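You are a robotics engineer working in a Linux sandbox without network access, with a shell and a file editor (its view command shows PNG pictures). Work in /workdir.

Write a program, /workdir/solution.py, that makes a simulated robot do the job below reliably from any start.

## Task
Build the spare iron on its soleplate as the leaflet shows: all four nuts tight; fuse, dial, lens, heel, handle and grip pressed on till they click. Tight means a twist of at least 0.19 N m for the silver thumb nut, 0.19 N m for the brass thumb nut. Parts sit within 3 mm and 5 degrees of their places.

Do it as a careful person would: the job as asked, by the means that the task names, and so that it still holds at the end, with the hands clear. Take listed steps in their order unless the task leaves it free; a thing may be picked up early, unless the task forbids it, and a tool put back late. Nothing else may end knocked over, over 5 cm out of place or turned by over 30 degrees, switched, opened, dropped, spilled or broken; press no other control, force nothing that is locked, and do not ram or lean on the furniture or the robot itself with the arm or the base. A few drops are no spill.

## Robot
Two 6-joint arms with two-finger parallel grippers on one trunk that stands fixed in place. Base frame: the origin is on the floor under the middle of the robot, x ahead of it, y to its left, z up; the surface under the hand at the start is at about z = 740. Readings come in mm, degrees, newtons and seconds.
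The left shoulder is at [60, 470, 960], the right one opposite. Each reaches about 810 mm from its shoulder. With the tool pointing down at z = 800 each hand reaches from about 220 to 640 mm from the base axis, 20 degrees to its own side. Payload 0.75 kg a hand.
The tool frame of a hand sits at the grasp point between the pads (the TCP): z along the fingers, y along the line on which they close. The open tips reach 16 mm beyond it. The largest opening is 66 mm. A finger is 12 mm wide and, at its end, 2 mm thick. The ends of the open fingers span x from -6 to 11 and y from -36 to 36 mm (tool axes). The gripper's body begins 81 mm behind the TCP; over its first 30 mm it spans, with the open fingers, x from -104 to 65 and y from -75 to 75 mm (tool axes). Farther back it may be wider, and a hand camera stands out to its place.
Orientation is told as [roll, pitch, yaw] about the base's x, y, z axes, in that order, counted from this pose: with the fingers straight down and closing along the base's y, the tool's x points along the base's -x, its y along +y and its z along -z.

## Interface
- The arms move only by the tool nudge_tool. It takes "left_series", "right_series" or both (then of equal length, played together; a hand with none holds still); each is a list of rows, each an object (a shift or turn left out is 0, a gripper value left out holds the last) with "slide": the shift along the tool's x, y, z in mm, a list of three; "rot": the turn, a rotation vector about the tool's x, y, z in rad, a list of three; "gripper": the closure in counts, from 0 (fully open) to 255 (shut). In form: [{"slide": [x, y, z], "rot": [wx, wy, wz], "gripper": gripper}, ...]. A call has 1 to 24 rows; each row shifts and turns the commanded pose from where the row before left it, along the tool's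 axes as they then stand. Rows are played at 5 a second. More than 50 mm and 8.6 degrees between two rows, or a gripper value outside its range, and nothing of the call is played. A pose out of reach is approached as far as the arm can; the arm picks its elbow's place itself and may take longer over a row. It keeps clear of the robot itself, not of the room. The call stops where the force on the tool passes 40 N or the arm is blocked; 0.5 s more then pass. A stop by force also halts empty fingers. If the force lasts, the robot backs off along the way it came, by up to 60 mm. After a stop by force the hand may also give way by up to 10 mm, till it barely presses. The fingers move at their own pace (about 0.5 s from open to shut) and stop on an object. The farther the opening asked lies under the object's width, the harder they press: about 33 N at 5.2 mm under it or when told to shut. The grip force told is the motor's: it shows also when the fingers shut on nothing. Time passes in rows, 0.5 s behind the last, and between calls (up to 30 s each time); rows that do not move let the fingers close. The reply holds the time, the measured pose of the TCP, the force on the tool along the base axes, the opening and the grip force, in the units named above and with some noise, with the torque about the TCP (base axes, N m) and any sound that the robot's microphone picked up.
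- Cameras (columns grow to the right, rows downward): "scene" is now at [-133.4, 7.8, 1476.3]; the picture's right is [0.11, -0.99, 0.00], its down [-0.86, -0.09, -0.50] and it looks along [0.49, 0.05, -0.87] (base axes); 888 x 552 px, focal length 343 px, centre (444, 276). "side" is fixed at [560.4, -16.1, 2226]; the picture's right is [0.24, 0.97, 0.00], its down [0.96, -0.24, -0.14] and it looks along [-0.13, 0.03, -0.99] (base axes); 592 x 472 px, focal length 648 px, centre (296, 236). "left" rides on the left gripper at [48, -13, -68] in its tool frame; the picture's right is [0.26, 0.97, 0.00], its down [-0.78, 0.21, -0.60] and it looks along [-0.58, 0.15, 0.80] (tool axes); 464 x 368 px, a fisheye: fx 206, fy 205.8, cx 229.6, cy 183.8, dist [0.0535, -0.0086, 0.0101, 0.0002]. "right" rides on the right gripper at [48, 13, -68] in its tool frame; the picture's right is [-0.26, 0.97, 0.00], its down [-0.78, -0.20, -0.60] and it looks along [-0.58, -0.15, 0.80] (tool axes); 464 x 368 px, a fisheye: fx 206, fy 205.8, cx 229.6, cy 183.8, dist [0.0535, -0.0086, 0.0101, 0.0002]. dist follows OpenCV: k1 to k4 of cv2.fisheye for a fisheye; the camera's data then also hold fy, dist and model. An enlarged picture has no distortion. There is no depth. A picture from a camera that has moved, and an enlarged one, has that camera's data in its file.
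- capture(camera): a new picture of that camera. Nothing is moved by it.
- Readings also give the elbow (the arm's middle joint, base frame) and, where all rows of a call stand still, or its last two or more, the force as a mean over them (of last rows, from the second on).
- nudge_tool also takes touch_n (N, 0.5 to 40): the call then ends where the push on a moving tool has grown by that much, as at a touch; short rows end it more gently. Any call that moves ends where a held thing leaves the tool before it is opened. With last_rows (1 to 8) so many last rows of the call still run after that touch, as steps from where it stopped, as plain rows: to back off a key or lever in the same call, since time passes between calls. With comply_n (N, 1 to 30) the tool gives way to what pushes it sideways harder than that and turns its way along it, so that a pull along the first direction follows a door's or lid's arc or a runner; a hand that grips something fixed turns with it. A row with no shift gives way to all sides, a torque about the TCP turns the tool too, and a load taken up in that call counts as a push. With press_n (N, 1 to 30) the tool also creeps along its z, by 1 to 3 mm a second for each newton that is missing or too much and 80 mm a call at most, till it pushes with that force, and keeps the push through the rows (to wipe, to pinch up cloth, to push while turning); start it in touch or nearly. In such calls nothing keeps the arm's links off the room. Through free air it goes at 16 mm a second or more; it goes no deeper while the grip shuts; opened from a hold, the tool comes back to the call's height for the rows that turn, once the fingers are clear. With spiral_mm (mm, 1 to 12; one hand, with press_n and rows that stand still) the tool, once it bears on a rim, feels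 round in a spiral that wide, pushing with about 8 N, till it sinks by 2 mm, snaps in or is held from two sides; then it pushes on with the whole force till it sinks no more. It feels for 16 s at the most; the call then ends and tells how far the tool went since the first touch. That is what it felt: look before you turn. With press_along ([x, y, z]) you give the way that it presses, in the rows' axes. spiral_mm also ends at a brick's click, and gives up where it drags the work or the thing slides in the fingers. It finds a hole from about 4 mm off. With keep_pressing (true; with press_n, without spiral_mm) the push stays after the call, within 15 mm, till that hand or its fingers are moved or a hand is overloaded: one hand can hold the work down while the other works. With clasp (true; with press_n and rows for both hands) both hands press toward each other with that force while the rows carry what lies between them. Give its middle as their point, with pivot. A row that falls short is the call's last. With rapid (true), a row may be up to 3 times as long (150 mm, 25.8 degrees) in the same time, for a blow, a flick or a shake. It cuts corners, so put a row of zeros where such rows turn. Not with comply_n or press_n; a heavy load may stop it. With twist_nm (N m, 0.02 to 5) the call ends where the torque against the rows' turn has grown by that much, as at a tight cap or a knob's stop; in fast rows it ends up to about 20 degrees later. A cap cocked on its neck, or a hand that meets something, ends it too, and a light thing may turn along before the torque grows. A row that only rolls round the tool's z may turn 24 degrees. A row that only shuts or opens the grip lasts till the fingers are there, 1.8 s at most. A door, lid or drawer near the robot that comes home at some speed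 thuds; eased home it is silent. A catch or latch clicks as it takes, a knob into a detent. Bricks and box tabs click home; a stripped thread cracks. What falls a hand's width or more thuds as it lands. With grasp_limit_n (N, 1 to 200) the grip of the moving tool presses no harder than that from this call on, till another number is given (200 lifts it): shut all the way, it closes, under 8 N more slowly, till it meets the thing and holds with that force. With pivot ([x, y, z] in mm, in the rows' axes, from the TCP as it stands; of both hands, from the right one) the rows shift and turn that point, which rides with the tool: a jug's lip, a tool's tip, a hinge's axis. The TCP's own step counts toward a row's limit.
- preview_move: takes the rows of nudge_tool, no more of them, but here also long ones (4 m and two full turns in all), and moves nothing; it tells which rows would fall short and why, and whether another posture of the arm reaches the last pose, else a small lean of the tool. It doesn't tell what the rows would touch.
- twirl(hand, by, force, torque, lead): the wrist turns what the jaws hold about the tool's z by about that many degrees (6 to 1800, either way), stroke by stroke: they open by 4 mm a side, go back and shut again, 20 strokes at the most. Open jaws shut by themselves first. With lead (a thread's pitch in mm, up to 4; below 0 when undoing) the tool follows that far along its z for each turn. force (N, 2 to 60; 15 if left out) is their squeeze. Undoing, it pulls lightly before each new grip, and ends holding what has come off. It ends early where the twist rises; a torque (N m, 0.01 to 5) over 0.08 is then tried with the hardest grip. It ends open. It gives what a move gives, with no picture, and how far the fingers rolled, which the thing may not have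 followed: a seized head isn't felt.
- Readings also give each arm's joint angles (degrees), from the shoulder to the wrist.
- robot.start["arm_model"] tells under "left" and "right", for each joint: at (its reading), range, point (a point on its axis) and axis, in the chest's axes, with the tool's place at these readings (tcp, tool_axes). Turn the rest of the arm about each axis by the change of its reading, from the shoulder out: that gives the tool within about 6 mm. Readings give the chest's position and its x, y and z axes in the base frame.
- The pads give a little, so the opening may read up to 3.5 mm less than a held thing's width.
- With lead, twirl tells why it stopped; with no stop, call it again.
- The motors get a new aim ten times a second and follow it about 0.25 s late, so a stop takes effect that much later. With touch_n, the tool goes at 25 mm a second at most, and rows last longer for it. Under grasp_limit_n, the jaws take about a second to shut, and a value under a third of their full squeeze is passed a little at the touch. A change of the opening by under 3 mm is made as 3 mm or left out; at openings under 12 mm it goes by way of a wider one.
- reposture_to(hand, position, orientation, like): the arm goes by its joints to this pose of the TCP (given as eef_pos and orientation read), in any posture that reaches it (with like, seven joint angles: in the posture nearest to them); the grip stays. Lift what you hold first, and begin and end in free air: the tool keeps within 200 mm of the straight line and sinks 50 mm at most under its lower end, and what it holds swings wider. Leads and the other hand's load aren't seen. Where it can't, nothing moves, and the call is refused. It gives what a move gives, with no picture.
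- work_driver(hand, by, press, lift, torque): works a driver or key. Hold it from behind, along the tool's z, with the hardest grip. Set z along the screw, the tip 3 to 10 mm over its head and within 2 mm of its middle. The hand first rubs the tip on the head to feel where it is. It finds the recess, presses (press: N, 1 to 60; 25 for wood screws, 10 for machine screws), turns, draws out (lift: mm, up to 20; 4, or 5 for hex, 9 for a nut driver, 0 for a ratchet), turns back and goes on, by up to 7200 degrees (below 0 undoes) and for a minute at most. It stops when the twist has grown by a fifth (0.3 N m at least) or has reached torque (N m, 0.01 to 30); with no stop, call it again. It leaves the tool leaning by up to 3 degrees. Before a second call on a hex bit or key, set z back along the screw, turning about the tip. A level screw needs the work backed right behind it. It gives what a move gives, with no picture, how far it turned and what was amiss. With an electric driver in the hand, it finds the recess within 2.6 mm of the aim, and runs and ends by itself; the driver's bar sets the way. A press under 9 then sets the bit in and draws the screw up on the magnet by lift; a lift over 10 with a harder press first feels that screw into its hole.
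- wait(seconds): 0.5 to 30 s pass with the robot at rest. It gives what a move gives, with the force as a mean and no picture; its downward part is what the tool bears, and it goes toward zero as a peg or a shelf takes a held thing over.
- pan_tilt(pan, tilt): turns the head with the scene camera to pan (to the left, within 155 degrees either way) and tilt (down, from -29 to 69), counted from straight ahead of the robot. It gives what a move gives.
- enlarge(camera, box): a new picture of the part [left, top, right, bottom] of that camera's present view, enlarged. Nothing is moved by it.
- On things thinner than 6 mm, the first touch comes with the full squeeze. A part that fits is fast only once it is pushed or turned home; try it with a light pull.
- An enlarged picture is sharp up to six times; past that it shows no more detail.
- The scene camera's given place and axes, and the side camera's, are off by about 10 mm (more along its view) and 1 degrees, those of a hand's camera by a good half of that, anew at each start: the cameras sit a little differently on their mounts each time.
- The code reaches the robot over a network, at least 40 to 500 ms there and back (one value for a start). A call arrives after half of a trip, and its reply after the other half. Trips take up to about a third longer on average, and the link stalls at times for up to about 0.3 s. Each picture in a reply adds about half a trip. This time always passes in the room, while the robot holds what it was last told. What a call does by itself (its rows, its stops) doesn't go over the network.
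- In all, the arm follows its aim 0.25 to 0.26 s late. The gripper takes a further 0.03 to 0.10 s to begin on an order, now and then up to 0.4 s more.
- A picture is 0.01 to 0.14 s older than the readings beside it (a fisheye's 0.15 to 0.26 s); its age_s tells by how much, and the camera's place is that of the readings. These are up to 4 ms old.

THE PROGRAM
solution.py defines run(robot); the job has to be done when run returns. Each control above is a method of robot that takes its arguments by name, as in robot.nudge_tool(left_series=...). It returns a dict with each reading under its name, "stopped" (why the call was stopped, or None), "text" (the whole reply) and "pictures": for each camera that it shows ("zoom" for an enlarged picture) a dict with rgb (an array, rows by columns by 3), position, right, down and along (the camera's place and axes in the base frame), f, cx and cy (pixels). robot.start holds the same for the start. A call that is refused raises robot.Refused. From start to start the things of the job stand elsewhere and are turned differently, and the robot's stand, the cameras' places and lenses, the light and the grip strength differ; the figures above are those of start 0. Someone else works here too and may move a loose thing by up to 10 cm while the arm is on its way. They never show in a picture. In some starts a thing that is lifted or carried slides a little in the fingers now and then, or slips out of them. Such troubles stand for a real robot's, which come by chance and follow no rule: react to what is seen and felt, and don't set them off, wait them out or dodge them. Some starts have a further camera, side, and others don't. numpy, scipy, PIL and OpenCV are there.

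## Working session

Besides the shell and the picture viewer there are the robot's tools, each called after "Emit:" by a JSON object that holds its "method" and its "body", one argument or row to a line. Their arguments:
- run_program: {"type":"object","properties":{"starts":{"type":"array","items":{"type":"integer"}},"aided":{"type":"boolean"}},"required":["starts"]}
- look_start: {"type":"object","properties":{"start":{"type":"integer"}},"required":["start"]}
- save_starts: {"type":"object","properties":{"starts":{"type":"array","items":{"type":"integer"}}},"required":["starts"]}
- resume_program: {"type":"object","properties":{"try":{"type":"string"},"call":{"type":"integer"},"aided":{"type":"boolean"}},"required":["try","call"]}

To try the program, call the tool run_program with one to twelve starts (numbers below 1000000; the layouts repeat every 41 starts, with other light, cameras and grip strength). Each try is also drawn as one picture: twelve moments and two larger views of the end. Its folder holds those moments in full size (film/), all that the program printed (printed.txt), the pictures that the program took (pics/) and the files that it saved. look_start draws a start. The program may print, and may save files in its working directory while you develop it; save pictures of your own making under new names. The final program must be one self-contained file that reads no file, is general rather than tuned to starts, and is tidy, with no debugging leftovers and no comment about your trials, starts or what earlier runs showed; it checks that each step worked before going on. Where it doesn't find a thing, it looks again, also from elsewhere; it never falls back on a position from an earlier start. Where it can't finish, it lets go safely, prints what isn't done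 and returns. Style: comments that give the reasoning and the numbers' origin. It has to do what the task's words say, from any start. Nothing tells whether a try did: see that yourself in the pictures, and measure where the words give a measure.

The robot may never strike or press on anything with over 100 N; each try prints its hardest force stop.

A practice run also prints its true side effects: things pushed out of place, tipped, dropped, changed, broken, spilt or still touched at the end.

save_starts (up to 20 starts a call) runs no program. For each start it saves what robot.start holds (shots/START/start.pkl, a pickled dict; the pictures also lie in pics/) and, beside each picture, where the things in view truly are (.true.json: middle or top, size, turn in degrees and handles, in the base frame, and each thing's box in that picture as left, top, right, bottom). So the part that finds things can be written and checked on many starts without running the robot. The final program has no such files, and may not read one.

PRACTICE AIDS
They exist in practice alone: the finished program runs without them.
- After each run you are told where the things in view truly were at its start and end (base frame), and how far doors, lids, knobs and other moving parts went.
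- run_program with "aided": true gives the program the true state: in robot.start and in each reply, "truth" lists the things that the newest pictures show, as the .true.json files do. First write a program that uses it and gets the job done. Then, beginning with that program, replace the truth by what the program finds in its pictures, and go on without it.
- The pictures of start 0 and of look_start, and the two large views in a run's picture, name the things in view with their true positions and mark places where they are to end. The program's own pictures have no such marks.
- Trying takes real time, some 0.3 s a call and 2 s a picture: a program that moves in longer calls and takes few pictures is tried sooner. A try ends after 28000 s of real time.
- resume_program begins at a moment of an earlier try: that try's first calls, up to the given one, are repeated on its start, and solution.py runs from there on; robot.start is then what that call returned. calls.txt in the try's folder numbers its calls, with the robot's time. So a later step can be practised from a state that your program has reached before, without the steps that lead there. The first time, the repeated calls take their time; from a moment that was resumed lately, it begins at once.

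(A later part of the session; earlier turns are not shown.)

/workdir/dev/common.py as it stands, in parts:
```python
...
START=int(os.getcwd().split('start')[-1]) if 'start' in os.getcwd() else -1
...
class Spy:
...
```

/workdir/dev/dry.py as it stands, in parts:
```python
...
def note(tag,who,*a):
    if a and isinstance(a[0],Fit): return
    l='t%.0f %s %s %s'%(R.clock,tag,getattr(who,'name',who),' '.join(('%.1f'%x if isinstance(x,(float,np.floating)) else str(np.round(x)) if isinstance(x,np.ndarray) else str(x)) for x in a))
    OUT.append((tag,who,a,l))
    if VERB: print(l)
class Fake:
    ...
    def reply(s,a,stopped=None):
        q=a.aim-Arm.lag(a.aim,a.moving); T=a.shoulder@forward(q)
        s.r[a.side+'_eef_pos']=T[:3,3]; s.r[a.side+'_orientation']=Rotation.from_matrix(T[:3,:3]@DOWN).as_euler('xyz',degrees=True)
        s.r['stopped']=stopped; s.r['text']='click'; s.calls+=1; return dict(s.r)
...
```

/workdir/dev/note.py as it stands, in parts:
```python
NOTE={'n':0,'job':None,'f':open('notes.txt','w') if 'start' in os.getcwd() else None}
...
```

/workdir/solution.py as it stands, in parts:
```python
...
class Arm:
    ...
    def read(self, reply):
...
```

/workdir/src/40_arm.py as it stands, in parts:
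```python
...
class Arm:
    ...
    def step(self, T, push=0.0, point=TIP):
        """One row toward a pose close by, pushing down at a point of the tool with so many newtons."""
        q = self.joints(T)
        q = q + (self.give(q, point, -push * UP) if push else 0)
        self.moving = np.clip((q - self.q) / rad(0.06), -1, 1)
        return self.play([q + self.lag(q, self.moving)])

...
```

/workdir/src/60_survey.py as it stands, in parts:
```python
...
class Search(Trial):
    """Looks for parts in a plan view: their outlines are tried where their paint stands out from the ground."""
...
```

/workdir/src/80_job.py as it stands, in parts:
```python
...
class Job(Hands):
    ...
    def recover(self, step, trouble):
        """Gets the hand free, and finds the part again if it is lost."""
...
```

```bash
cd /workdir; export OMP_NUM_THREADS=1 OPENBLAS_NUM_THREADS=1
cat > dev/e15.py <<'EOF'
import fcntl,traceback,resource,contextlib
@contextlib.contextmanager
def slot(n=3):
    f=open('/tmp/slot%d.lock'%(os.getpid()%n),'w'); fcntl.flock(f,fcntl.LOCK_EX)
    try: yield
    finally: f.close()
_find=Search.find
def find_locked(s,kinds):
    with slot(): return _find(s,kinds)
Search.find=find_locked
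class Late(Exception): pass
def run(robot):
    robot=Spy(robot); job=Job(robot); NOTE['job']=job
    plan_=PLANS.get(START,PLANS.get(None)); t0=time.process_time(); res=[]
    _do=job.do; count={}
    def do(step):
        count[step.name]=count.get(step.name,0)+1
        if plan_ is not None and count[step.name]>plan_.count(step.name): return
        c0=job.arms[0].reply['clock']; c0=max(a.reply['clock'] for a in job.arms); note('STEP',step)
        try: _do(step); ok='ok'
        except Trouble as e:
            ok='FAIL'; note('FAILED',step,e)
            if plan_ is None: raise
            job.recover(step,e)
        finally: res.append('%s:%s%.0f'%(step.name[:5],'' if step.done else 'FAIL',max(a.reply['clock'] for a in job.arms)-c0))
    job.do=do
    _note=Spy.note
    def tick(r):
        _note(robot,r)
        if r.get('clock',0)>LIMIT and not NOTE.get('late'): NOTE['late']=1; raise Late()
    robot.note=tick
    for stage in (job.build,job.finish):
        try: stage()
        except (Trouble,robot.Refused,Late) as e: print('Stopped',repr(e)[:150]); note('STOP','',repr(e))
        except Exception as e: print('CRASH',repr(e)[:150]); note('CRASH','',traceback.format_exc())
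    print(' '.join(res),'cpu %.0f mem %d'%(time.process_time()-t0,resource.getrusage(0).ru_maxrss/1024))
EOF
(python3 dev/dry.py $(seq 0 19) > /tmp/w1.txt 2>&1 & python3 dev/dry.py $(seq 20 39) > /tmp/w2.txt 2>&1; wait); cat /tmp/w1.txt /tmp/w2.txt | cut -c1-420
```

```text
0 jig [480.  39.] 1659s 668 calls cpu 18: pressu x2; silver l180/0; silver l125/20; brass  l180/0; brass  r125/34; heel x2 c3.0
1 jig [480.  89.] 1649s 670 calls cpu 20: silver l180/0; silver l180/0; skirt x2; hood x2; brass  l180/0; brass  l180/0; heel x2 c3.0
2 jig [530. -11.] 1831s 715 calls cpu 19: pressu x2; silver l115/27; silver r125/34; termin x2; brass  l125/34; brass  r125/34; heel x2 c3.0
3 jig [480.  39.] 1623s 650 calls cpu 15: silver l180/0; silver l125/20; brass  l180/0; brass  r125/34; heel x2 c3.0
4 jig [529. 140.] 1719s 701 calls cpu 24: silver l180/0; silver l180/0; skirt x2; hood x2; brass  x2 l180/0; brass  l175/10; heel x2 c3.0; dial x2
5 jig [480.  39.] 1601s 630 calls cpu 25: pressu c3.9; silver l180/0; silver l125/20; brass  l180/0; brass  r125/34; heel x2 c3.0; lens FAIL(['t1483 TROUBLE lens no hand can get at the lens'])
6 jig [480.  89.] 1658s 669 calls cpu 20: silver l180/0; silver l180/0; skirt x2; hood x2; brass  l180/0; brass  l180/0; heel x2 c3.0
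7 jig [479. 142.] 1585s 633 calls cpu 22: insula c3.4; silver l180/0; silver l180/0; skirt x2; brass  x2 l180/0; brass  l180/0; heel FAIL(['t1393 TROUBLE heel no hand can get at the heel']); dial x2
8 jig [480. -61.] 1692s 657 calls cpu 12: pressu x2; silver l120/34; silver r180/0; brass  r135/27; brass  r180/0
9 jig [530. -11.] 1800s 702 calls cpu 19: silver l115/27; silver r125/34; fuse x2; brass  l125/34; brass  r125/34; heel x2 c3.0
10 jig [530. -11.] 1797s 695 calls cpu 15: silver l115/27; silver r125/34; brass  l125/34; brass  r125/34; heel x2 c3.0
11 jig [ 530. -111.] 1826s 716 calls cpu 23: elemen x2; insula x2; pressu x2; silver r125/20; silver r180/0; termin c3.9; thermo x2; spacer x2; fuse x2; brass  r140/34; brass  r180/0; heel FAIL(['t1659 TROUBLE heel no hand can get at the heel']); grip c3.5
12 jig [480.  39.] 1643s 661 calls cpu 15: pressu x2; silver l180/0; silver l125/20; brass  l180/0; brass  r125/34; heel x2 c3.0
13 jig [480.  39.] 1640s 655 calls cpu 17: silver l180/0; silver l125/20; brass  l180/0; brass  r125/34; heel x2 c3.0
14 jig [530. -11.] 1777s 700 calls cpu 17: pressu x2; silver l115/27; silver r125/34; thermo c4.0; brass  l125/34; brass  r125/34; heel x2 c3.0
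15 jig [530.  89.] 1854s 754 calls cpu 22: silver l180/0; silver l120/20; skirt x2; hood x2; brass  x2 l180/0; brass  l130/27; heel x2 c3.0; dial x2; handle x2
16 jig [480.  39.] 1649s 654 calls cpu 13: silver l180/0; silver l125/20; brass  l180/0; brass  r125/34; heel x2 c3.0
17 jig [480.  89.] 1651s 655 calls cpu 17: silver l180/0; silver l180/0; hood x2; brass  l180/0; brass  l180/0; heel x2 c3.0
18 jig [530.  39.] 1857s 759 calls cpu 15: pressu x2; silver l155/20; silver l65/27; hood x2; brass  l150/20; brass  r90/34; heel x2 c3.0; handle c2.2
19 jig [480. -61.] 1687s 664 calls cpu 11: silver l120/34; silver r180/0; brass  r135/27; brass  r180/0; heel x2 c3.0
20 jig [530.  39.] 1846s 753 calls cpu 18: pressu c4.1; silver l155/20; silver l65/27; hood x2; brass  l150/20; brass  r90/34; heel x2 c3.0; handle x2
21 jig [530. -11.] 1788s 699 calls cpu 16: pressu x2; silver l115/27; silver r125/34; brass  l125/34; brass  r125/34; heel x2 c3.0
22 jig [530. -11.] 1840s 722 calls cpu 16: pressu x2; silver l115/27; silver r125/34; brass  l125/34; brass  r125/34; heel x2 c3.0; lens x2
23 jig [530.  39.] 1812s 724 calls cpu 17: silver l155/20; silver l65/27; hood c3.0; brass  l150/20; brass  r90/34; heel x2 c3.0; handle c2.2
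24 jig [530. -11.] 1822s 719 calls cpu 19: silver l115/27; silver r125/34; termin x2; brass  l125/34; brass  r125/34; heel x2 c3.0; lens x2
25 jig [530. -11.] 1808s 705 calls cpu 17: pressu x2; silver l115/27; silver r125/34; brass  l125/34; brass  r125/34; heel x2 c3.0
26 jig [530. -11.] 1864s 738 calls cpu 18: pressu x2; silver l115/27; silver r125/34; termin x2; skirt x2; brass  l125/34; brass  r125/34; heel x2 c3.0
27 jig [480. 139.] 1671s 676 calls cpu 19: silver l180/0; silver l180/0; skirt x2; brass  x2 l180/0; brass  l180/0; heel x2; lens c3.1; dial x2
28 jig [530. -11.] 1783s 688 calls cpu 16: silver l115/27; silver r125/34; brass  l125/34; brass  r125/34; heel x2 c3.0
29 jig [480. -11.] 1777s 695 calls cpu 18: pressu x2; silver l160/20; silver r160/10; brass  l155/20; brass  r160/20; heel x2 c3.0; lens x2
30 jig [479.  93.] 1676s 680 calls cpu 18: silver l180/0; silver l180/0; termin x2; hood c2.9; brass  l180/0; brass  l180/0; heel x4 TROUBLE heel the heel is not held so that it can be put on TROUBLE heel the heel is not held so that it can be put on; handle c2.8
31 jig [480.  39.] 1659s 667 calls cpu 19: pressu x2; silver l180/0; silver l125/20; brass  l180/0; brass  r125/34; heel x2 c3.0; lens c3.5
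32 jig [480. 139.] 1628s 656 calls cpu 18: silver l180/0; silver l180/0; skirt x2; brass  x2 l180/0; brass  l180/0; heel x2; lens c6.0; dial c2.6
33 jig [530. -11.] 1843s 717 calls cpu 21: silver l125/35; silver r125/34; fuse x2; brass  l125/34; brass  r125/34; heel x2 c3.0; lens x2
34 jig [480.  39.] 1644s 654 calls cpu 14: silver l180/0; silver l125/20; brass  l180/0; brass  r125/34; heel x2 c3.0
35 jig [580.  89.] 1927s 782 calls cpu 26: pressu c4.2; silver l145/27; silver l70/27; skirt x2; hood x2; brass  x2 l145/27; brass  l100/35; heel x2 c3.0; dial x2; handle c3.2
36 jig [480. -11.] 1571s 609 calls cpu 16: silver l160/20; silver r160/10; brass  l155/20; brass  r160/20; heel FAIL(['t1415 TROUBLE heel no hand can get at the heel'])
37 jig [530. -11.] 1752s 680 calls cpu 19: pressu x2; silver l115/27; silver r125/34; terminal block FAIL(['t649 TROUBLE terminal block no hand can get at the terminal block']); fuse c4.1; brass  l125/34; brass  r125/34; heel x2 c3.0
38 jig [480. -62.] 1674s 645 calls cpu 10: silver l120/34; silver r180/0; brass  r135/27; brass  r180/0; lens c2.5
39 jig [530. -11.] 1880s 741 calls cpu 16: pressu x2 TROUBLE pressure plate the pressure plate is not held so that it can b; silver l115/27; silver r125/34; termin x2; brass  l125/34; brass  r125/34; heel x2 c3.0; lens x2
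```

```bash
cd /workdir; cat > dev/plans.py <<'EOF'
E,I,P,S,B,T,SP,F,SK,H,BR,HE,L,D,HA,G='element','insulator','pressure plate','silver nut','terminal block','thermostat','spacer','fuse','skirt','hood','brass nut','heel','lens','dial','handle','grip'
LIMIT=850
PLANS={0:[SK,H,BR,BR,HA,G],13:[SK,H,BR,L,HE],8:[B,F,SK,H,HE,L],9:[B,F,SK,H,HA,G],3:[E,I,P,T,SK,H,D],10:[E,I,P,S,SP],1:[SK,H,HE,L],24:[B,SK,H,L,HA,G],2:[E,I,P,T,B,SP],30:[B,F,SK,H,BR]}
EOF
cat build.py; python3 build.py 99 dev/common.py dev/note.py dev/plans.py dev/e15.py; grep -n "^[EIPSBTFHLDG] *=\|^def [EIPSBTFHLDG](" solution.py; python3 -c "import ast;ast.parse(open('/workdir/solution.py').read())"
```

```text
import sys,glob,os
# build.py [upto] [tail files]: concatenates src/* (+ dev tails) into solution.py
upto=sys.argv[1] if len(sys.argv)>1 else '99'
s=''.join(open(f).read() for f in sorted(glob.glob('/workdir/src/*.py')) if os.path.basename(f)[:2]<=upto)
for f in sys.argv[2:]: s+='\n\n'+open(f).read()
compile(s,'solution.py','exec'); open('/workdir/solution.py','w').write(s); print(len(s.splitlines()),'lines')
2491 lines
```

Emit:
{"method": "run_program", "body": {
  "starts": [0,13,8,9,3,10,1,24,2,30],
  "aided": true
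}}

```text
start 0: the program ran to its end; ended at 857 s after 625 calls; force stops 0; side effects: none; picture: runs/023_start0/film.png
truly, at the start (base frame, mm): brown heating element middle [402.0, 399.0, 758.0], turned -90.0 degrees; white insulating plate middle [490.0, 399.0, 758.0], turned -90.0 degrees; black pressure plate middle [616.0, 468.0, 758.0], turned -137.0 degrees; white spacer middle [342.0, 298.0, 756.0], turned -132.0 degrees; white spacer middle [432.0, 243.0, 756.0], turned 146.0 degrees; blue thermostat middle [650.0, 353.0, 760.0], turned 104.0 degrees; white terminal block middle [598.0, 235.0, 758.0], turned -96.0 degrees; teal skirt middle [560.0, -228.0, 760.0], turned -90.0 degrees; cream hood middle [424.0, -225.0, 767.0], turned -90.0 degrees; silver thumb nut middle [426.0, 520.0, 745.0], turned -102.0 degrees; silver thumb nut middle [478.0, 209.0, 753.0], turned 37.0 degrees; red fuse middle [687.0, 290.0, 747.0], turned 23.0 degrees; brass thumb nut middle [317.0, -348.0, 753.0], turned 31.0 degrees; brass thumb nut middle [308.0, -255.0, 753.0], turned -27.0 degrees; heat dial middle [470.0, -380.0, 754.0], turned -90.0 degrees; orange lamp lens middle [394.0, -403.0, 754.0], turned -134.0 degrees
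truly, at the end (base frame, mm): brown heating element middle [402.0, 399.0, 758.0], turned -90.0 degrees; white insulating plate middle [490.0, 399.0, 758.0], turned -90.0 degrees; black pressure plate middle [616.0, 468.0, 758.0], turned -137.0 degrees; white spacer middle [342.0, 298.0, 756.0], turned -132.0 degrees; white spacer middle [432.0, 243.0, 756.0], turned 146.0 degrees; blue thermostat middle [650.0, 353.0, 760.0], turned 104.0 degrees; white terminal block middle [598.0, 235.0, 758.0], turned -96.0 degrees; teal skirt middle [479.0, 40.0, 772.0], turned -90.0 degrees; cream hood middle [427.0, -225.0, 767.0], turned -88.0 degrees; silver thumb nut middle [426.0, 520.0, 745.0], turned -102.0 degrees; silver thumb nut middle [478.0, 209.0, 753.0], turned 37.0 degrees; red fuse middle [687.0, 290.0, 747.0], turned 23.0 degrees; brass thumb nut middle [479.0, 90.0, 819.0], turned 132.0 degrees; brass thumb nut middle [479.0, 10.0, 819.0], turned -142.0 degrees; heat dial middle [470.0, -380.0, 754.0], turned -90.0 degrees; orange lamp lens middle [394.0, -403.0, 754.0], turned -134.0 degrees
Stopped Late()
skirt:63 hood:FAIL177 brass:184 brass:238 handl:FAIL125 cpu 44 mem 337

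start 13: the program ran to its end; ended at 857 s after 611 calls; force stops 0; side effects: none; picture: runs/023_start13/film.png
truly, at the start (base frame, mm): brown heating element middle [402.0, 399.0, 758.0], turned -90.0 degrees; white insulating plate middle [490.0, 398.0, 758.0], turned -90.0 degrees; black pressure plate middle [573.0, 518.0, 753.0], turned 116.0 degrees; white spacer middle [427.0, 491.0, 756.0], turned -116.0 degrees; white spacer middle [476.0, 233.0, 756.0], turned -177.0 degrees; blue thermostat middle [554.0, 335.0, 768.0], turned -65.0 degrees; white terminal block middle [545.0, 252.0, 758.0], turned 59.0 degrees; teal skirt middle [560.0, -228.0, 760.0], turned -90.0 degrees; cream hood middle [424.0, -225.0, 767.0], turned -90.0 degrees; silver thumb nut middle [299.0, 286.0, 753.0], turned -168.0 degrees; silver thumb nut middle [403.0, 201.0, 753.0], turned 175.0 degrees; red fuse middle [578.0, 385.0, 755.0], turned -23.0 degrees; brass thumb nut middle [290.0, -338.0, 751.0], turned -179.0 degrees; brass thumb nut middle [299.0, -401.0, 753.0], turned -132.0 degrees; heat dial middle [443.0, -359.0, 754.0], turned 176.0 degrees; orange lamp lens middle [351.0, -296.0, 754.0], turned 28.0 degrees
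truly, at the end (base frame, mm): brown heating element middle [402.0, 399.0, 758.0], turned -90.0 degrees; white insulating plate middle [490.0, 398.0, 758.0], turned -90.0 degrees; black pressure plate middle [573.0, 518.0, 753.0], turned 116.0 degrees; white spacer middle [427.0, 491.0, 756.0], turned -116.0 degrees; white spacer middle [467.0, 255.0, 757.0], turned 178.0 degrees; blue thermostat middle [554.0, 335.0, 768.0], turned -65.0 degrees; white terminal block middle [545.0, 252.0, 758.0], turned 59.0 degrees; teal skirt middle [480.0, 145.0, 777.0], turned -70.0 degrees; cream hood middle [462.0, -237.0, 767.0], turned -88.0 degrees; silver thumb nut middle [299.0, 286.0, 753.0], turned -168.0 degrees; silver thumb nut middle [403.0, 201.0, 753.0], turned 175.0 degrees; red fuse middle [578.0, 385.0, 755.0], turned -23.0 degrees; brass thumb nut middle [463.0, 191.0, 824.0], turned 96.0 degrees; brass thumb nut middle [444.0, 173.0, 776.0], turned 0.0 degrees; heat dial middle [480.0, -374.0, 754.0], turned 178.0 degrees; orange lamp lens middle [386.0, -315.0, 754.0], turned 31.0 degrees
Stopped Late()
skirt:37 hood:FAIL207 brass:FAIL450 heel:FAIL93 cpu 92 mem 332

start 8: the program ran to its end; ended at 872 s after 757 calls; force stops 1, the hardest at 40 N; side effects: none; picture: runs/023_start8/film.png
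truly, at the start (base frame, mm): brown heating element middle [402.0, 299.0, 758.0], turned -90.0 degrees; white insulating plate middle [490.0, 299.0, 758.0], turned -90.0 degrees; black pressure plate middle [661.0, 300.0, 747.0], turned 99.0 degrees; white spacer middle [478.0, 171.0, 756.0], turned 174.0 degrees; white spacer middle [401.0, 114.0, 756.0], turned -39.0 degrees; blue thermostat middle [566.0, 214.0, 768.0], turned 30.0 degrees; white terminal block middle [572.0, 130.0, 758.0], turned -90.0 degrees; teal skirt middle [560.0, -328.0, 760.0], turned -90.0 degrees; cream hood middle [424.0, -325.0, 767.0], turned -90.0 degrees; silver thumb nut middle [274.0, 287.0, 745.0], turned -8.0 degrees; silver thumb nut middle [330.0, 144.0, 753.0], turned -69.0 degrees; red fuse middle [581.0, 374.0, 755.0], turned 47.0 degrees; brass thumb nut middle [325.0, -430.0, 753.0], turned -90.0 degrees; brass thumb nut middle [325.0, -487.0, 753.0], turned -90.0 degrees; heat dial middle [470.0, -480.0, 754.0], turned -90.0 degrees; orange lamp lens middle [364.0, -468.0, 754.0], turned -180.0 degrees
truly, at the end (base frame, mm): brown heating element middle [402.0, 299.0, 758.0], turned -90.0 degrees; white insulating plate middle [490.0, 299.0, 758.0], turned -90.0 degrees; black pressure plate middle [661.0, 300.0, 747.0], turned 99.0 degrees; white spacer middle [478.0, 171.0, 756.0], turned 174.0 degrees; white spacer middle [401.0, 114.0, 756.0], turned -39.0 degrees; blue thermostat middle [566.0, 214.0, 768.0], turned 30.0 degrees; white terminal block middle [479.0, 10.0, 779.0], turned -90.0 degrees; teal skirt middle [479.0, -63.0, 772.0], turned -90.0 degrees; cream hood middle [432.0, -321.0, 767.0], turned -90.0 degrees; silver thumb nut middle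 [274.0, 287.0, 745.0], turned -8.0 degrees; silver thumb nut middle [330.0, 144.0, 753.0], turned -68.0 degrees; red fuse middle [479.0, 1.0, 785.0], turned -91.0 degrees; brass thumb nut middle [326.0, -430.0, 753.0], turned -90.0 degrees; brass thumb nut middle [326.0, -487.0, 753.0], turned -90.0 degrees; heat dial middle [470.0, -480.0, 754.0], turned -90.0 degrees; orange lamp lens middle [365.0, -468.0, 754.0], turned -180.0 degrees
Stopped Late()
termi:43 fuse:FAIL334 skirt:55 hood:FAIL172 heel:FAIL178 cpu 49 mem 332

start 9: the program ran to its end; ended at 867 s after 611 calls; force stops 0; side effects: none; picture: runs/023_start9/film.png
truly, at the start (base frame, mm): brown heating element middle [452.0, 349.0, 758.0], turned -90.0 degrees; white insulating plate middle [540.0, 349.0, 758.0], turned -90.0 degrees; black pressure plate middle [646.0, 462.0, 753.0], turned 60.0 degrees; white spacer middle [504.0, 245.0, 756.0], turned -33.0 degrees; white spacer middle [540.0, 162.0, 756.0], turned -122.0 degrees; blue thermostat middle [689.0, 252.0, 765.0], turned 67.0 degrees; white terminal block middle [611.0, 192.0, 758.0], turned -67.0 degrees; teal skirt middle [610.0, -278.0, 760.0], turned -90.0 degrees; cream hood middle [474.0, -275.0, 767.0], turned -90.0 degrees; silver thumb nut middle [322.0, 361.0, 745.0], turned 81.0 degrees; silver thumb nut middle [383.0, 205.0, 753.0], turned 167.0 degrees; red fuse middle [695.0, 311.0, 747.0], turned -159.0 degrees; brass thumb nut middle [358.0, -361.0, 753.0], turned -99.0 degrees; brass thumb nut middle [375.0, -437.0, 753.0], turned -90.0 degrees; heat dial middle [479.0, -471.0, 752.0], turned 162.0 degrees; orange lamp lens middle [478.0, -408.0, 754.0], turned 119.0 degrees
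truly, at the end (base frame, mm): brown heating element middle [452.0, 349.0, 758.0], turned -90.0 degrees; white insulating plate middle [540.0, 349.0, 758.0], turned -90.0 degrees; black pressure plate middle [646.0, 462.0, 753.0], turned 60.0 degrees; white spacer middle [504.0, 245.0, 756.0], turned -33.0 degrees; white spacer middle [540.0, 162.0, 756.0], turned -122.0 degrees; blue thermostat middle [689.0, 252.0, 765.0], turned 67.0 degrees; white terminal block middle [604.0, 80.0, 765.0], turned -180.0 degrees; teal skirt middle [531.0, -9.0, 772.0], turned -90.0 degrees; cream hood middle [477.0, -272.0, 767.0], turned -88.0 degrees; silver thumb nut middle [322.0, 361.0, 745.0], turned 81.0 degrees; silver thumb nut middle [383.0, 205.0, 753.0], turned 167.0 degrees; red fuse middle [626.0, 58.0, 747.0], turned 43.0 degrees; brass thumb nut middle [358.0, -361.0, 753.0], turned -99.0 degrees; brass thumb nut middle [375.0, -437.0, 753.0], turned -90.0 degrees; heat dial middle [479.0, -471.0, 752.0], turned 162.0 degrees; orange lamp lens middle [478.0, -408.0, 754.0], turned 119.0 degrees
Stopped Late()
termi:76 fuse:FAIL362 skirt:95 hood:FAIL212 handl:FAIL30 cpu 129 mem 340

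start 3: the program ran to its end; ended at 793 s after 747 calls; force stops 0; side effects: dry dial is still touched; picture: runs/023_start3/film.png
truly, at the start (base frame, mm): brown heating element middle [394.0, 400.0, 758.0], turned -90.0 degrees; white insulating plate middle [482.0, 400.0, 758.0], turned -90.0 degrees; black pressure plate middle [581.0, 494.0, 756.0], turned 92.0 degrees; white spacer middle [355.0, 296.0, 756.0], turned 122.0 degrees; white spacer middle [326.0, 213.0, 756.0], turned -113.0 degrees; blue thermostat middle [658.0, 329.0, 760.0], turned -77.0 degrees; white terminal block middle [564.0, 231.0, 758.0], turned -90.0 degrees; teal skirt middle [560.0, -228.0, 760.0], turned -90.0 degrees; cream hood middle [424.0, -225.0, 767.0], turned -90.0 degrees; silver thumb nut middle [485.0, 502.0, 751.0], turned -150.0 degrees; silver thumb nut middle [465.0, 239.0, 753.0], turned 55.0 degrees; red fuse middle [571.0, 277.0, 755.0], turned 129.0 degrees; brass thumb nut middle [306.0, -331.0, 753.0], turned -107.0 degrees; brass thumb nut middle [325.0, -387.0, 753.0], turned -90.0 degrees; heat dial middle [487.0, -422.0, 752.0], turned 64.0 degrees; orange lamp lens middle [380.0, -370.0, 754.0], turned -124.0 degrees
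truly, at the end (base frame, mm): brown heating element middle [480.0, 35.0, 768.0], turned -90.0 degrees; white insulating plate middle [480.0, 37.0, 772.0], turned -90.0 degrees; black pressure plate middle [480.0, 35.0, 781.0], turned -90.0 degrees; white spacer middle [355.0, 296.0, 756.0], turned 122.0 degrees; white spacer middle [326.0, 213.0, 756.0], turned -113.0 degrees; blue thermostat middle [480.0, 47.0, 831.0], turned -92.0 degrees; white terminal block middle [564.0, 231.0, 758.0], turned -90.0 degrees; teal skirt middle [480.0, 39.0, 772.0], turned -90.0 degrees; cream hood middle [435.0, -221.0, 767.0], turned -90.0 degrees; silver thumb nut middle [485.0, 502.0, 751.0], turned -150.0 degrees; silver thumb nut middle [465.0, 239.0, 753.0], turned 55.0 degrees; red fuse middle [571.0, 277.0, 755.0], turned 129.0 degrees; brass thumb nut middle [306.0, -331.0, 753.0], turned -107.0 degrees; brass thumb nut middle [325.0, -387.0, 753.0], turned -90.0 degrees; heat dial middle [476.0, 47.0, 849.0], turned -92.0 degrees; orange lamp lens middle [380.0, -370.0, 754.0], turned -124.0 degrees
Stopped Trouble('there is no place to set the dial down')
Stopped Trouble('there is no place to set the dial down')
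eleme:41 insul:44 press:41 therm:59 skirt:39 hood:FAIL163 dial:FAIL344 cpu 74 mem 344

start 10: the program ran to its end; ended at 488 s after 319 calls; force stops 0; side effects: none; picture: runs/023_start10/film.png
truly, at the start (base frame, mm): brown heating element middle [452.0, 348.0, 758.0], turned -90.0 degrees; white insulating plate middle [540.0, 348.0, 758.0], turned -90.0 degrees; black pressure plate middle [598.0, 427.0, 757.0], turned -41.0 degrees; white spacer middle [377.0, 231.0, 756.0], turned -29.0 degrees; white spacer middle [486.0, 146.0, 756.0], turned 53.0 degrees; blue thermostat middle [674.0, 232.0, 768.0], turned -3.0 degrees; white terminal block middle [568.0, 168.0, 758.0], turned 133.0 degrees; teal skirt middle [610.0, -278.0, 760.0], turned -90.0 degrees; cream hood middle [474.0, -275.0, 767.0], turned -90.0 degrees; silver thumb nut middle [435.0, 240.0, 753.0], turned -90.0 degrees; silver thumb nut middle [337.0, 148.0, 750.0], turned -76.0 degrees; red fuse middle [557.0, 254.0, 755.0], turned -148.0 degrees; brass thumb nut middle [352.0, -381.0, 753.0], turned -148.0 degrees; brass thumb nut middle [375.0, -437.0, 753.0], turned -90.0 degrees; heat dial middle [527.0, -446.0, 754.0], turned -16.0 degrees; orange lamp lens middle [400.0, -295.0, 754.0], turned 132.0 degrees
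truly, at the end (base frame, mm): brown heating element middle [529.0, -11.0, 768.0], turned -92.0 degrees; white insulating plate middle [529.0, -11.0, 772.0], turned -91.0 degrees; black pressure plate middle [529.0, -11.0, 781.0], turned -91.0 degrees; white spacer middle [530.0, 40.0, 801.0], turned -138.0 degrees; white spacer middle [486.0, 146.0, 756.0], turned 53.0 degrees; blue thermostat middle [674.0, 232.0, 768.0], turned -3.0 degrees; white terminal block middle [568.0, 168.0, 758.0], turned 133.0 degrees; teal skirt middle [610.0, -278.0, 760.0], turned -90.0 degrees; cream hood middle [474.0, -275.0, 767.0], turned -90.0 degrees; silver thumb nut middle [435.0, 240.0, 753.0], turned -90.0 degrees; silver thumb nut middle [530.0, 41.0, 787.0], turned -20.0 degrees; red fuse middle [557.0, 254.0, 755.0], turned -148.0 degrees; brass thumb nut middle [352.0, -381.0, 753.0], turned -148.0 degrees; brass thumb nut middle [375.0, -437.0, 753.0], turned -90.0 degrees; heat dial middle [527.0, -446.0, 754.0], turned -16.0 degrees; orange lamp lens middle [400.0, -295.0, 754.0], turned 132.0 degrees
eleme:40 insul:43 press:37 silve:263 space:34 cpu 28 mem 338

start 1: the program ran to its end; ended at 869 s after 557 calls; force stops 0; side effects: none; picture: runs/023_start1/film.png
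truly, at the start (base frame, mm): brown heating element middle [402.0, 449.0, 758.0], turned -90.0 degrees; white insulating plate middle [490.0, 449.0, 758.0], turned -90.0 degrees; black pressure plate middle [638.0, 454.0, 757.0], turned 145.0 degrees; white spacer middle [402.0, 559.0, 747.0], turned 3.0 degrees; white spacer middle [456.0, 295.0, 756.0], turned -37.0 degrees; blue thermostat middle [578.0, 340.0, 768.0], turned -90.0 degrees; white terminal block middle [528.0, 283.0, 758.0], turned -172.0 degrees; teal skirt middle [574.0, -158.0, 760.0], turned 88.0 degrees; cream hood middle [424.0, -175.0, 767.0], turned -90.0 degrees; silver thumb nut middle [333.0, 317.0, 753.0], turned 126.0 degrees; silver thumb nut middle [399.0, 286.0, 753.0], turned 115.0 degrees; red fuse middle [508.0, 340.0, 755.0], turned -90.0 degrees; brass thumb nut middle [298.0, -373.0, 750.0], turned -92.0 degrees; brass thumb nut middle [307.0, -253.0, 753.0], turned 174.0 degrees; heat dial middle [470.0, -330.0, 754.0], turned -90.0 degrees; orange lamp lens middle [371.0, -315.0, 754.0], turned -67.0 degrees
truly, at the end (base frame, mm): brown heating element middle [402.0, 449.0, 758.0], turned -90.0 degrees; white insulating plate middle [490.0, 449.0, 758.0], turned -90.0 degrees; black pressure plate middle [638.0, 454.0, 757.0], turned 145.0 degrees; white spacer middle [402.0, 559.0, 747.0], turned 3.0 degrees; white spacer middle [456.0, 295.0, 756.0], turned -37.0 degrees; blue thermostat middle [578.0, 340.0, 768.0], turned -90.0 degrees; white terminal block middle [528.0, 283.0, 758.0], turned -172.0 degrees; teal skirt middle [481.0, 90.0, 772.0], turned -90.0 degrees; cream hood middle [459.0, -188.0, 767.0], turned -88.0 degrees; silver thumb nut middle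 [333.0, 317.0, 753.0], turned 126.0 degrees; silver thumb nut middle [399.0, 286.0, 753.0], turned 115.0 degrees; red fuse middle [508.0, 340.0, 755.0], turned -90.0 degrees; brass thumb nut middle [311.0, -385.0, 745.0], turned -160.0 degrees; brass thumb nut middle [343.0, -267.0, 753.0], turned 174.0 degrees; heat dial middle [506.0, -341.0, 754.0], turned -89.0 degrees; orange lamp lens middle [419.0, -239.0, 754.0], turned -141.0 degrees
Stopped Late()
skirt:88 hood:FAIL190 heel:FAIL304 lens:FAIL198 cpu 164 mem 342

start 24: the program ran to its end; ended at 854 s after 537 calls; force stops 0; side effects: none; picture: runs/023_start24/film.png
truly, at the start (base frame, mm): brown heating element middle [452.0, 349.0, 758.0], turned -90.0 degrees; white insulating plate middle [540.0, 349.0, 758.0], turned -90.0 degrees; black pressure plate middle [603.0, 432.0, 755.0], turned -41.0 degrees; white spacer middle [330.0, 258.0, 747.0], turned 75.0 degrees; white spacer middle [454.0, 176.0, 756.0], turned 104.0 degrees; blue thermostat middle [624.0, 287.0, 768.0], turned -30.0 degrees; white terminal block middle [657.0, 169.0, 758.0], turned 23.0 degrees; teal skirt middle [610.0, -278.0, 760.0], turned -90.0 degrees; cream hood middle [474.0, -275.0, 767.0], turned -90.0 degrees; silver thumb nut middle [349.0, 206.0, 753.0], turned -123.0 degrees; silver thumb nut middle [341.0, 156.0, 752.0], turned -71.0 degrees; red fuse middle [544.0, 211.0, 755.0], turned -144.0 degrees; brass thumb nut middle [375.0, -380.0, 753.0], turned -90.0 degrees; brass thumb nut middle [337.0, -463.0, 750.0], turned 63.0 degrees; heat dial middle [498.0, -425.0, 754.0], turned -23.0 degrees; orange lamp lens middle [600.0, -498.0, 747.0], turned 174.0 degrees
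truly, at the end (base frame, mm): brown heating element middle [452.0, 349.0, 758.0], turned -90.0 degrees; white insulating plate middle [540.0, 349.0, 758.0], turned -90.0 degrees; black pressure plate middle [603.0, 432.0, 755.0], turned -41.0 degrees; white spacer middle [330.0, 258.0, 747.0], turned 75.0 degrees; white spacer middle [454.0, 176.0, 756.0], turned 104.0 degrees; blue thermostat middle [624.0, 287.0, 768.0], turned -30.0 degrees; white terminal block middle [636.0, 234.0, 758.0], turned 22.0 degrees; teal skirt middle [529.0, -10.0, 772.0], turned -90.0 degrees; cream hood middle [479.0, -274.0, 767.0], turned -88.0 degrees; silver thumb nut middle [349.0, 206.0, 753.0], turned -123.0 degrees; silver thumb nut middle [341.0, 156.0, 752.0], turned -71.0 degrees; red fuse middle [544.0, 211.0, 755.0], turned -144.0 degrees; brass thumb nut middle [376.0, -380.0, 753.0], turned -90.0 degrees; brass thumb nut middle [337.0, -463.0, 750.0], turned 64.0 degrees; heat dial middle [499.0, -425.0, 754.0], turned -23.0 degrees; orange lamp lens middle [462.0, -357.0, 754.0], turned -99.0 degrees
Stopped Late()
termi:FAIL190 skirt:42 hood:FAIL198 lens:FAIL344 cpu 57 mem 340

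start 2: the program ran to its end; ended at 395 s after 350 calls; force stops 2, the hardest at 40 N; side effects: none; picture: runs/023_start2/film.png
truly, at the start (base frame, mm): brown heating element middle [452.0, 349.0, 758.0], turned -90.0 degrees; white insulating plate middle [540.0, 349.0, 758.0], turned -90.0 degrees; black pressure plate middle [725.0, 379.0, 747.0], turned 80.0 degrees; white spacer middle [478.0, 218.0, 756.0], turned -111.0 degrees; white spacer middle [377.0, 151.0, 756.0], turned 100.0 degrees; blue thermostat middle [607.0, 282.0, 768.0], turned -72.0 degrees; white terminal block middle [647.0, 188.0, 758.0], turned -94.0 degrees; teal skirt middle [610.0, -278.0, 760.0], turned -90.0 degrees; cream hood middle [474.0, -275.0, 767.0], turned -90.0 degrees; silver thumb nut middle [435.0, 240.0, 753.0], turned -90.0 degrees; silver thumb nut middle [491.0, 142.0, 752.0], turned -177.0 degrees; red fuse middle [616.0, 474.0, 747.0], turned -123.0 degrees; brass thumb nut middle [375.0, -380.0, 753.0], turned -90.0 degrees; brass thumb nut middle [353.0, -424.0, 753.0], turned 132.0 degrees; heat dial middle [538.0, -419.0, 754.0], turned 97.0 degrees; orange lamp lens middle [448.0, -463.0, 754.0], turned -87.0 degrees
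truly, at the end (base frame, mm): brown heating element middle [530.0, -13.0, 768.0], turned -90.0 degrees; white insulating plate middle [529.0, -13.0, 772.0], turned -90.0 degrees; black pressure plate middle [530.0, -14.0, 781.0], turned -91.0 degrees; white spacer middle [530.0, 38.0, 800.0], turned 132.0 degrees; white spacer middle [346.0, 146.0, 756.0], turned 103.0 degrees; blue thermostat middle [530.0, -2.0, 802.0], turned -91.0 degrees; white terminal block middle [531.0, 70.0, 776.0], turned -90.0 degrees; teal skirt middle [610.0, -278.0, 760.0], turned -90.0 degrees; cream hood middle [474.0, -275.0, 767.0], turned -90.0 degrees; silver thumb nut middle [400.0, 237.0, 753.0], turned -87.0 degrees; silver thumb nut middle [466.0, 137.0, 750.0], turned -147.0 degrees; red fuse middle [616.0, 474.0, 747.0], turned -123.0 degrees; brass thumb nut middle [375.0, -380.0, 753.0], turned -90.0 degrees; brass thumb nut middle [353.0, -424.0, 753.0], turned 132.0 degrees; heat dial middle [538.0, -419.0, 754.0], turned 97.0 degrees; orange lamp lens middle [448.0, -463.0, 754.0], turned -87.0 degrees
eleme:38 insul:41 press:66 termi:55 therm:58 space:68 cpu 41 mem 338

start 30: the program ran to its end; ended at 858 s after 784 calls; force stops 0; side effects: none; picture: runs/023_start30/film.png
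truly, at the start (base frame, mm): brown heating element middle [395.0, 451.0, 758.0], turned -89.0 degrees; white insulating plate middle [483.0, 453.0, 758.0], turned -89.0 degrees; black pressure plate middle [548.0, 510.0, 760.0], turned 121.0 degrees; white spacer middle [440.0, 343.0, 756.0], turned -89.0 degrees; white spacer middle [341.0, 232.0, 747.0], turned 4.0 degrees; blue thermostat middle [491.0, 320.0, 768.0], turned -84.0 degrees; white terminal block middle [600.0, 235.0, 749.0], turned -81.0 degrees; teal skirt middle [562.0, -173.0, 760.0], turned -91.0 degrees; cream hood middle [426.0, -169.0, 767.0], turned -91.0 degrees; silver thumb nut middle [348.0, 334.0, 753.0], turned -45.0 degrees; silver thumb nut middle [286.0, 255.0, 751.0], turned 37.0 degrees; red fuse middle [634.0, 347.0, 751.0], turned -126.0 degrees; brass thumb nut middle [304.0, -269.0, 753.0], turned 106.0 degrees; brass thumb nut middle [286.0, -353.0, 750.0], turned -19.0 degrees; heat dial middle [470.0, -324.0, 754.0], turned -91.0 degrees; orange lamp lens middle [428.0, -345.0, 754.0], turned -136.0 degrees
truly, at the end (base frame, mm): brown heating element middle [395.0, 451.0, 758.0], turned -89.0 degrees; white insulating plate middle [483.0, 453.0, 758.0], turned -89.0 degrees; black pressure plate middle [548.0, 510.0, 760.0], turned 121.0 degrees; white spacer middle [440.0, 343.0, 756.0], turned -89.0 degrees; white spacer middle [341.0, 232.0, 747.0], turned 4.0 degrees; blue thermostat middle [491.0, 320.0, 768.0], turned -84.0 degrees; white terminal block middle [480.0, 170.0, 776.0], turned -91.0 degrees; teal skirt middle [481.0, 85.0, 775.0], turned -90.0 degrees; cream hood middle [425.0, -169.0, 767.0], turned -90.0 degrees; silver thumb nut middle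 [348.0, 334.0, 753.0], turned -45.0 degrees; silver thumb nut middle [286.0, 255.0, 751.0], turned 37.0 degrees; red fuse middle [480.0, 170.0, 787.0], turned -91.0 degrees; brass thumb nut middle [304.0, -269.0, 753.0], turned 106.0 degrees; brass thumb nut middle [286.0, -353.0, 750.0], turned -19.0 degrees; heat dial middle [470.0, -324.0, 754.0], turned -91.0 degrees; orange lamp lens middle [428.0, -345.0, 754.0], turned -136.0 degrees
Stopped Late()
termi:78 fuse:FAIL334 skirt:325 hood:FAIL40 cpu 42 mem 345
```

```bash
cd /workdir; cut -c1-170 runs/023_start0/notes.txt | head -150
```

```text
#21 t37 l calibrated left 4 [-6.6  0.1 -4.3]
#32 t64 r calibrated right 4 [-2.8 -5.1 -0.1]
#32 t64 r STEP skirt 
#32 t64 r route skirt 0.9 1 37 False
#37 t76 r examine skirt [1] sup 0.78 n523 step [ 1.5 -0.2 -0.1] [0.1 0.6 0.2]
#46 t83 r grasp skirt -0.2 [ 0.4  1.2 -0.2] 27.2 [  18.6   44.7   84.9   42.1   51.  -105.8]
#47 t84 r width skirt 5.1 5.2
#49 t86 r hold skirt [2] sup 0.52 n231 step [-0.6 -0.2  2.2] [-0.5  0.6 -0.7]
#53 t89 r hold skirt [3] sup 0.52 n440 step [ 0.4 -0.4  0.2] [-0.3 -0.6 -0.8]
#61 t96 r hold skirt [4] sup 0.46 n437 step [ 0.2  0.2 -0. ] [0.2 0.3 0.1]
#61 t96 r guide skirt [5] sup 0.46 n274 step [-0.  0. -0.] [-0.  -0.   0.2]
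#88 t117 r entry skirt 2.7 6.0 [ 1.  -0.3  2.7] 0.5
#90 t118 r seat skirt 2.7 0.5 [-1.6  0.9  2.7]
#95 t122 r examine skirt [6] sup 0.53 n418 step [ 0.6 -1.7  1.8] [-3.6 -2.9 -0.4]
#95 t122 r check skirt 1.3 4.5 4.3 True
#99 t126 r examine skirt [7] sup 0.79 n518 step [ 1.7  0.3 -3.8] [ 3.   2.7 -0. ]
#99 t126 r check skirt 0.8 0.7 0.4 True
#99 t126 r STEP hood 
#99 t126 r route hood 1.3 1 4 False
#104 t136 r examine hood [8] sup 0.70 n551 step [0.3 0.  0.6] [ 0.2 -0.4 -0.2]
#115 t145 r grasp hood 0.5 [-0.   0.8  0.5] 66.0 [ 19.6  34.1 111.5  65.   42.7  52.6]
#116 t146 r width hood 55.0 51.3
#117 t147 r TROUBLE hood the fingers did not shut on the hood
#121 t0 - found hood [264.4 -55.6  26.9] [-0. -0.  1.] 0.6
#121 t0 - route hood 1.3 1 4 False
#125 t159 r examine hood [9] sup 0.71 n547 step [0.4 0.3 0.6] [ 0.3 -0.5 -0.1]
#137 t169 r grasp hood 0.6 [-1.   1.3  0.6] 66.0 [ 19.6  34.3 111.3  65.2  42.8  52.2]
#138 t171 r width hood 55.0 51.3
#139 t172 r TROUBLE hood the fingers did not shut on the hood
#143 t0 - found hood [264.5 -55.2  26.8] [-0. -0.  1.] 0.6
#143 t0 - route hood 1.3 1 4 False
#147 t183 r examine hood [10] sup 0.70 n542 step [ 0.1 -0.   0.8] [ 0.1 -0.5 -0.2]
#159 t193 r grasp hood 0.4 [-1.2  1.3  0.4] 66.0 [ 19.6  34.3 111.1  64.9  42.9  52.6]
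#160 t195 r width hood 55.0 51.3
#161 t196 r TROUBLE hood the fingers did not shut on the hood
#165 t0 - found hood [264.7 -54.7  26.8] [-0. -0.  1.] 0.6
#165 t0 - route hood 1.3 1 4 False
#169 t207 r examine hood [11] sup 0.68 n541 step [-0.   0.1  0.7] [ 0.1 -0.5 -0.1]
#183 t219 r grasp hood 0.4 [-0.2  1.2  0.4] 66.0 [ 19.5  34.4 110.9  64.3  43.2  52.9]
#184 t221 r width hood 55.0 51.3
#185 t222 r TROUBLE hood the fingers did not shut on the hood
#189 t0 - found hood [264.4 -54.9  26.9] [-0. -0.  1.] 0.6
#189 t0 - route hood 1.3 1 4 False
#193 t233 r examine hood [12] sup 0.70 n544 step [0.1 0.2 0.8] [ 0.1 -0.6 -0.1]
#205 t243 r grasp hood 0.4 [-0.2  1.3  0.4] 66.0 [ 19.5  34.4 110.8  64.   43.2  53.3]
#206 t245 r width hood 55.0 51.3
#207 t246 r TROUBLE hood the fingers did not shut on the hood
#211 t0 - found hood [264.3 -53.8  26.9] [-0. -0.  1.] 0.6
#211 t0 - route hood 1.3 1 4 False
#215 t257 r examine hood [13] sup 0.70 n543 step [-0.   0.4  0.7] [ 0.1 -0.6 -0.1]
#229 t269 r grasp hood 0.7 [-0.6  1.1  0.7] 66.0 [ 19.5  34.6 110.4  63.7  43.6  53.3]
#230 t270 r width hood 55.0 51.3
#231 t271 r TROUBLE hood the fingers did not shut on the hood
#235 t0 - found hood [264.1 -53.8  27. ] [-0. -0.  1.] 0.6
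#235 t0 - route hood 1.3 1 4 False
#239 t283 r examine hood [14] sup 0.70 n543 step [0.2 0.5 0.6] [ 0.1 -0.7 -0.1]
#253 t295 r grasp hood 0.6 [-0.6  1.   0.6] 66.0 [ 19.4  34.7 110.2  63.4  43.8  53.1]
#254 t296 r width hood 55.0 51.3
#255 t297 r TROUBLE hood the fingers did not shut on the hood
#259 t0 - found hood [264.1 -52.8  27.1] [-0. -0.  1.] 0.6
#259 t0 - FAILED hood the hood could not be fitted
#259 t0 - STEP brass nut 
#259 t0 - route brass nut 1.0 1 5 False
#263 t309 r examine brass nut [15] sup 0.71 n416 step [0.1 1.9 0.3] [ 0.3 -0.2  1.9]
#276 t320 r grasp brass nut -0.2 [-1.1 -0.  -0.2] 46.7 [ 53.9  24.9 137.8 -66.8  45.8 154.4]
#277 t321 r width brass nut 22.2 24.7
#279 t322 r hold brass nut [16] sup 0.75 n220 step [-0.  -0.1  0.1] [ 0.1  0.4 -0.1]
#284 t330 r hold brass nut [17] sup 0.79 n325 step [ 0.2 -0.  -0.2] [ 0.1 -0.  -0.2]
#284 t330 r guide brass nut [18] sup 0.34 n379 step [ 0.6 -0.3 -0.2] [-0.  -0.1  0.1]
#292 t337 r seat brass nut 11.0 0.0 [-1.1 -0.  11. ]
#295 t341 r pull brass nut 55 [-48.3  -1.4  86.3] [ 0.4 -0.5  0.5] [-10.4   6.6  -7.4]
#301 t345 r examine brass nut [19] sup 0.70 n418 step [-1.6 -0.1 -1.2] [-0.5 -0.5  0.9]
#301 t345 r check brass nut 1.4 5.6 1.1 False
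#301 t345 r arc brass nut left 180 0.0
#323 t402 l examine brass nut [20] sup 0.70 n452 step [-1.1  0.7  0.3] [-0.1 -0.2  0.1]
#323 t402 l screwed brass nut 2.0 0 3.9 1.7
#334 t440 l examine brass nut [21] sup 0.70 n450 step [-2.2 -1.2 -1.3] [ 0.1 -0.4 -0.1]
#334 t440 l screwed brass nut 2.0 0 0.6 3.3
#342 t474 l stop  stopped in row 14 (left hand): the torque grew by the amount asked; the com 125 0.0 8.0 22.2 False
#345 t481 l stop  stopped in row 6 (left hand): the torque grew by the amount asked; the comm 35 0.0 0.0 22.2 False
#349 t484 l examine brass nut [22] sup 0.71 n453 step [-0.5  0.1  0. ] [ 0.1 -0.4 -0.1]
#349 t484 l screwed brass nut 1.9 2 0.0 0.5
#353 t486 l examine brass nut [23] sup 0.66 n407 step [-0.1 -0.1 -0.5] [ 0.2 -0.1 -0.3]
#353 t486 l check brass nut 0.6 -0.5 0.5 True
#353 t486 l STEP brass nut 
#353 t486 l route brass nut 0.2 1 10 False
#358 t496 r examine brass nut [24] sup 0.67 n334 step [ 0.4  0.1 -1.3] [ 0.6 -0.2 -0.1]
#368 t505 r grasp brass nut 1.3 [0.4 1.  1.3] 32.7 [ 36.4  32.  108.1   5.9  60.   14.8]
#369 t506 r width brass nut 23.8 24.7
#371 t507 r hold brass nut [25] sup 0.62 n264 step [-0.3  1.2  1.4] [ 0.6 -0.2  0.1]
#375 t512 r hold brass nut [26] sup 0.66 n426 step [0.1 0.1 0.3] [0.2 0.4 0.1]
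#375 t512 r guide brass nut [27] sup 0.22 n182 step [ 0.3  0.7 -0.1] [ 0. -0. -0.]
#384 t520 r seat brass nut 5.2 0.0 [0.  0.6 5.2]
#387 t523 r pull brass nut 15 [30.1  0.4 84.5] [ 1.3 -0.2  0.4] [-3.1  1.8 -8.6]
#393 t527 r examine brass nut [28] sup 0.72 n370 step [-0.2 -0.4 -1. ] [-0.4 -0.1 -0.2]
#393 t527 r check brass nut 0.9 4.5 0.7 False
#393 t527 r arc brass nut right 120 34.0
#419 t603 r examine brass nut [29] sup 0.79 n431 step [0.3 0.1 1.9] [-0.  -0.2  0.1]
#419 t603 r screwed brass nut 2.3 0 4.0 0.4
#423 t606 r examine brass nut [30] sup 0.76 n417 step [-0.4 -0.1 -0.3] [-0.1 -0.3  0.6]
#423 t606 r check brass nut 0.1 3.7 0.6 False
#423 t606 r arc brass nut right 120 35.0
#449 t676 r examine brass nut [31] sup 0.81 n419 step [-1.2  0.   0.1] [ 0.2 -0.3  0.1]
#449 t676 r screwed brass nut 2.3 0 1.4 2.2
#459 t715 r stop  stopped in row 4 (right hand): the torque grew by the amount asked; the com 10 0.1 0.0 22.2 False
#462 t719 r stop  stopped in row 4 (right hand): the torque grew by the amount asked; the com 15 0.0 7.0 22.6 False
#466 t722 r examine brass nut [32] sup 0.81 n416 step [-1.  -0.8  0.3] [ 0.3 -0.2  0.3]
#466 t722 r screwed brass nut 1.4 2 0.3 1.1
#470 t724 r examine brass nut [33] sup 0.76 n413 step [-0.3  0.1 -0.3] [-0.2 -0.2 -0.1]
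#470 t724 r check brass nut 1.5 0.0 0.4 True
#470 t724 r STEP handle 
#470 t724 r route handle 1.3 1 6 False
#474 t729 r examine handle [34] sup 0.72 n302 step [ 0.2 -0.2  0.4] [0.6 0.  0.1]
#485 t739 r grasp handle -0.5 [-1.   0.5 -0.5] 53.3 [ 65.9  52.9  65.8 -21.9  97.2 -25.5]
#486 t740 r width handle 33.1 31.3
#488 t742 r hold handle [35] sup 0.75 n165 step [-0.7 -0.3  0. ] [-0.5  0.  -0.1]
#493 t750 r hold handle [36] sup 0.76 n313 step [ 0.2  0.1 -0. ] [ 0.3 -0.1  0.1]
#493 t750 r guide handle [37] sup 0.10 n43 step [-0.1 -0.   0. ] [ 0.  0. -0.]
#499 t755 r entry handle 6.3 11.0 [ 0.6 -0.2  6.3] 0.0
#502 t757 r seat handle -1.8 0.0 [ 0.8  0.1 -1.8]
#503 t758 r push  12 [ 1.1 -0.  -2.2] [ 8.3 -8.8  9. ] None False
#504 t759 r push  18 [ 1.2 -0.1 -2.2] [-6.5  8.1 16.4] None False
#505 t759 r push  24 [ 1.2 -0.3 -2.1] [-6.6  7.4 17.4] None False
#506 t760 r push  30 [ 1.4 -0.6 -2. ] [-10.2   9.1  19.9] None False
#511 t764 r examine handle [38] sup 0.78 n305 step [-0.8  0.1 -0.3] [ 0.3  0.  -0.4]
#511 t764 r check handle 0.8 -2.3 0.3 False
#523 t775 r push  12 [-0.6  0.2 -3.9] [-11.1   9.1  11.3] None False
#524 t775 r push  18 [-0.1 -0.4 -3.8] [-11.5   7.6  13.3] None False
#525 t776 r push  24 [ 1.1 -1.1 -3.7] [-0.8  2.2 14.9] None False
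#526 t777 r push  30 [ 1.4 -1.4 -3.9] [-10.4   7.1  19.7] None False
#531 t780 r examine handle [39] sup 0.63 n398 step [ 0.9 -0.1 -0.9] [-1.2  0.1  0.2]
#531 t780 r check handle 1.6 -3.2 1.0 False
#545 t792 r push  12 [-0.2  0.  -4.4] [-19.3  13.5  12.8] None False
#550 t795 r examine handle [40] sup 0.66 n385 step [0.  0.1 0.2] [-0.  0. -0.]
#550 t795 r check handle 1.6 -3.0 1.0 False
#561 t804 r push  12 [-0.4  0.3 -4.6] [-3.5  2.8 11.8] None False
#566 t807 r examine handle [41] sup 0.64 n381 step [ 0.2 -0.3 -0.3] [-0.2  0.2  0.1]
#566 t807 r check handle 1.9 -3.2 1.3 False
#579 t817 r push  12 [-0.1 -0.3 -4.3] [ 0.9 -0.   7.6] None False
#584 t821 r examine handle [42] sup 0.63 n393 step [-0.   0.   0.1] [ 0.1 -0.1  0. ]
#584 t821 r check handle 1.9 -3.2 1.2 False
#599 t832 r push  12 [-0.6  0.3 -4.3] [-6.5  4.5 10.5] None False
#604 t836 r examine handle [43] sup 0.64 n380 step [-0.3  0.3 -0.1] [-0.  -0.2 -0.2]
#604 t836 r check handle 1.5 -3.3 1.1 False
#617 t846 r push  12 [-0.   0.2 -4.2] [-4.3  3.1 11.1] None False
#622 t850 r examine handle [44] sup 0.63 n388 step [ 0.2 -0.3  0.1] [ 0.   0.1 -0. ]
#622 t850 r check handle 1.8 -3.3 1.1 False
#623 t850 r STOP  Late()
```

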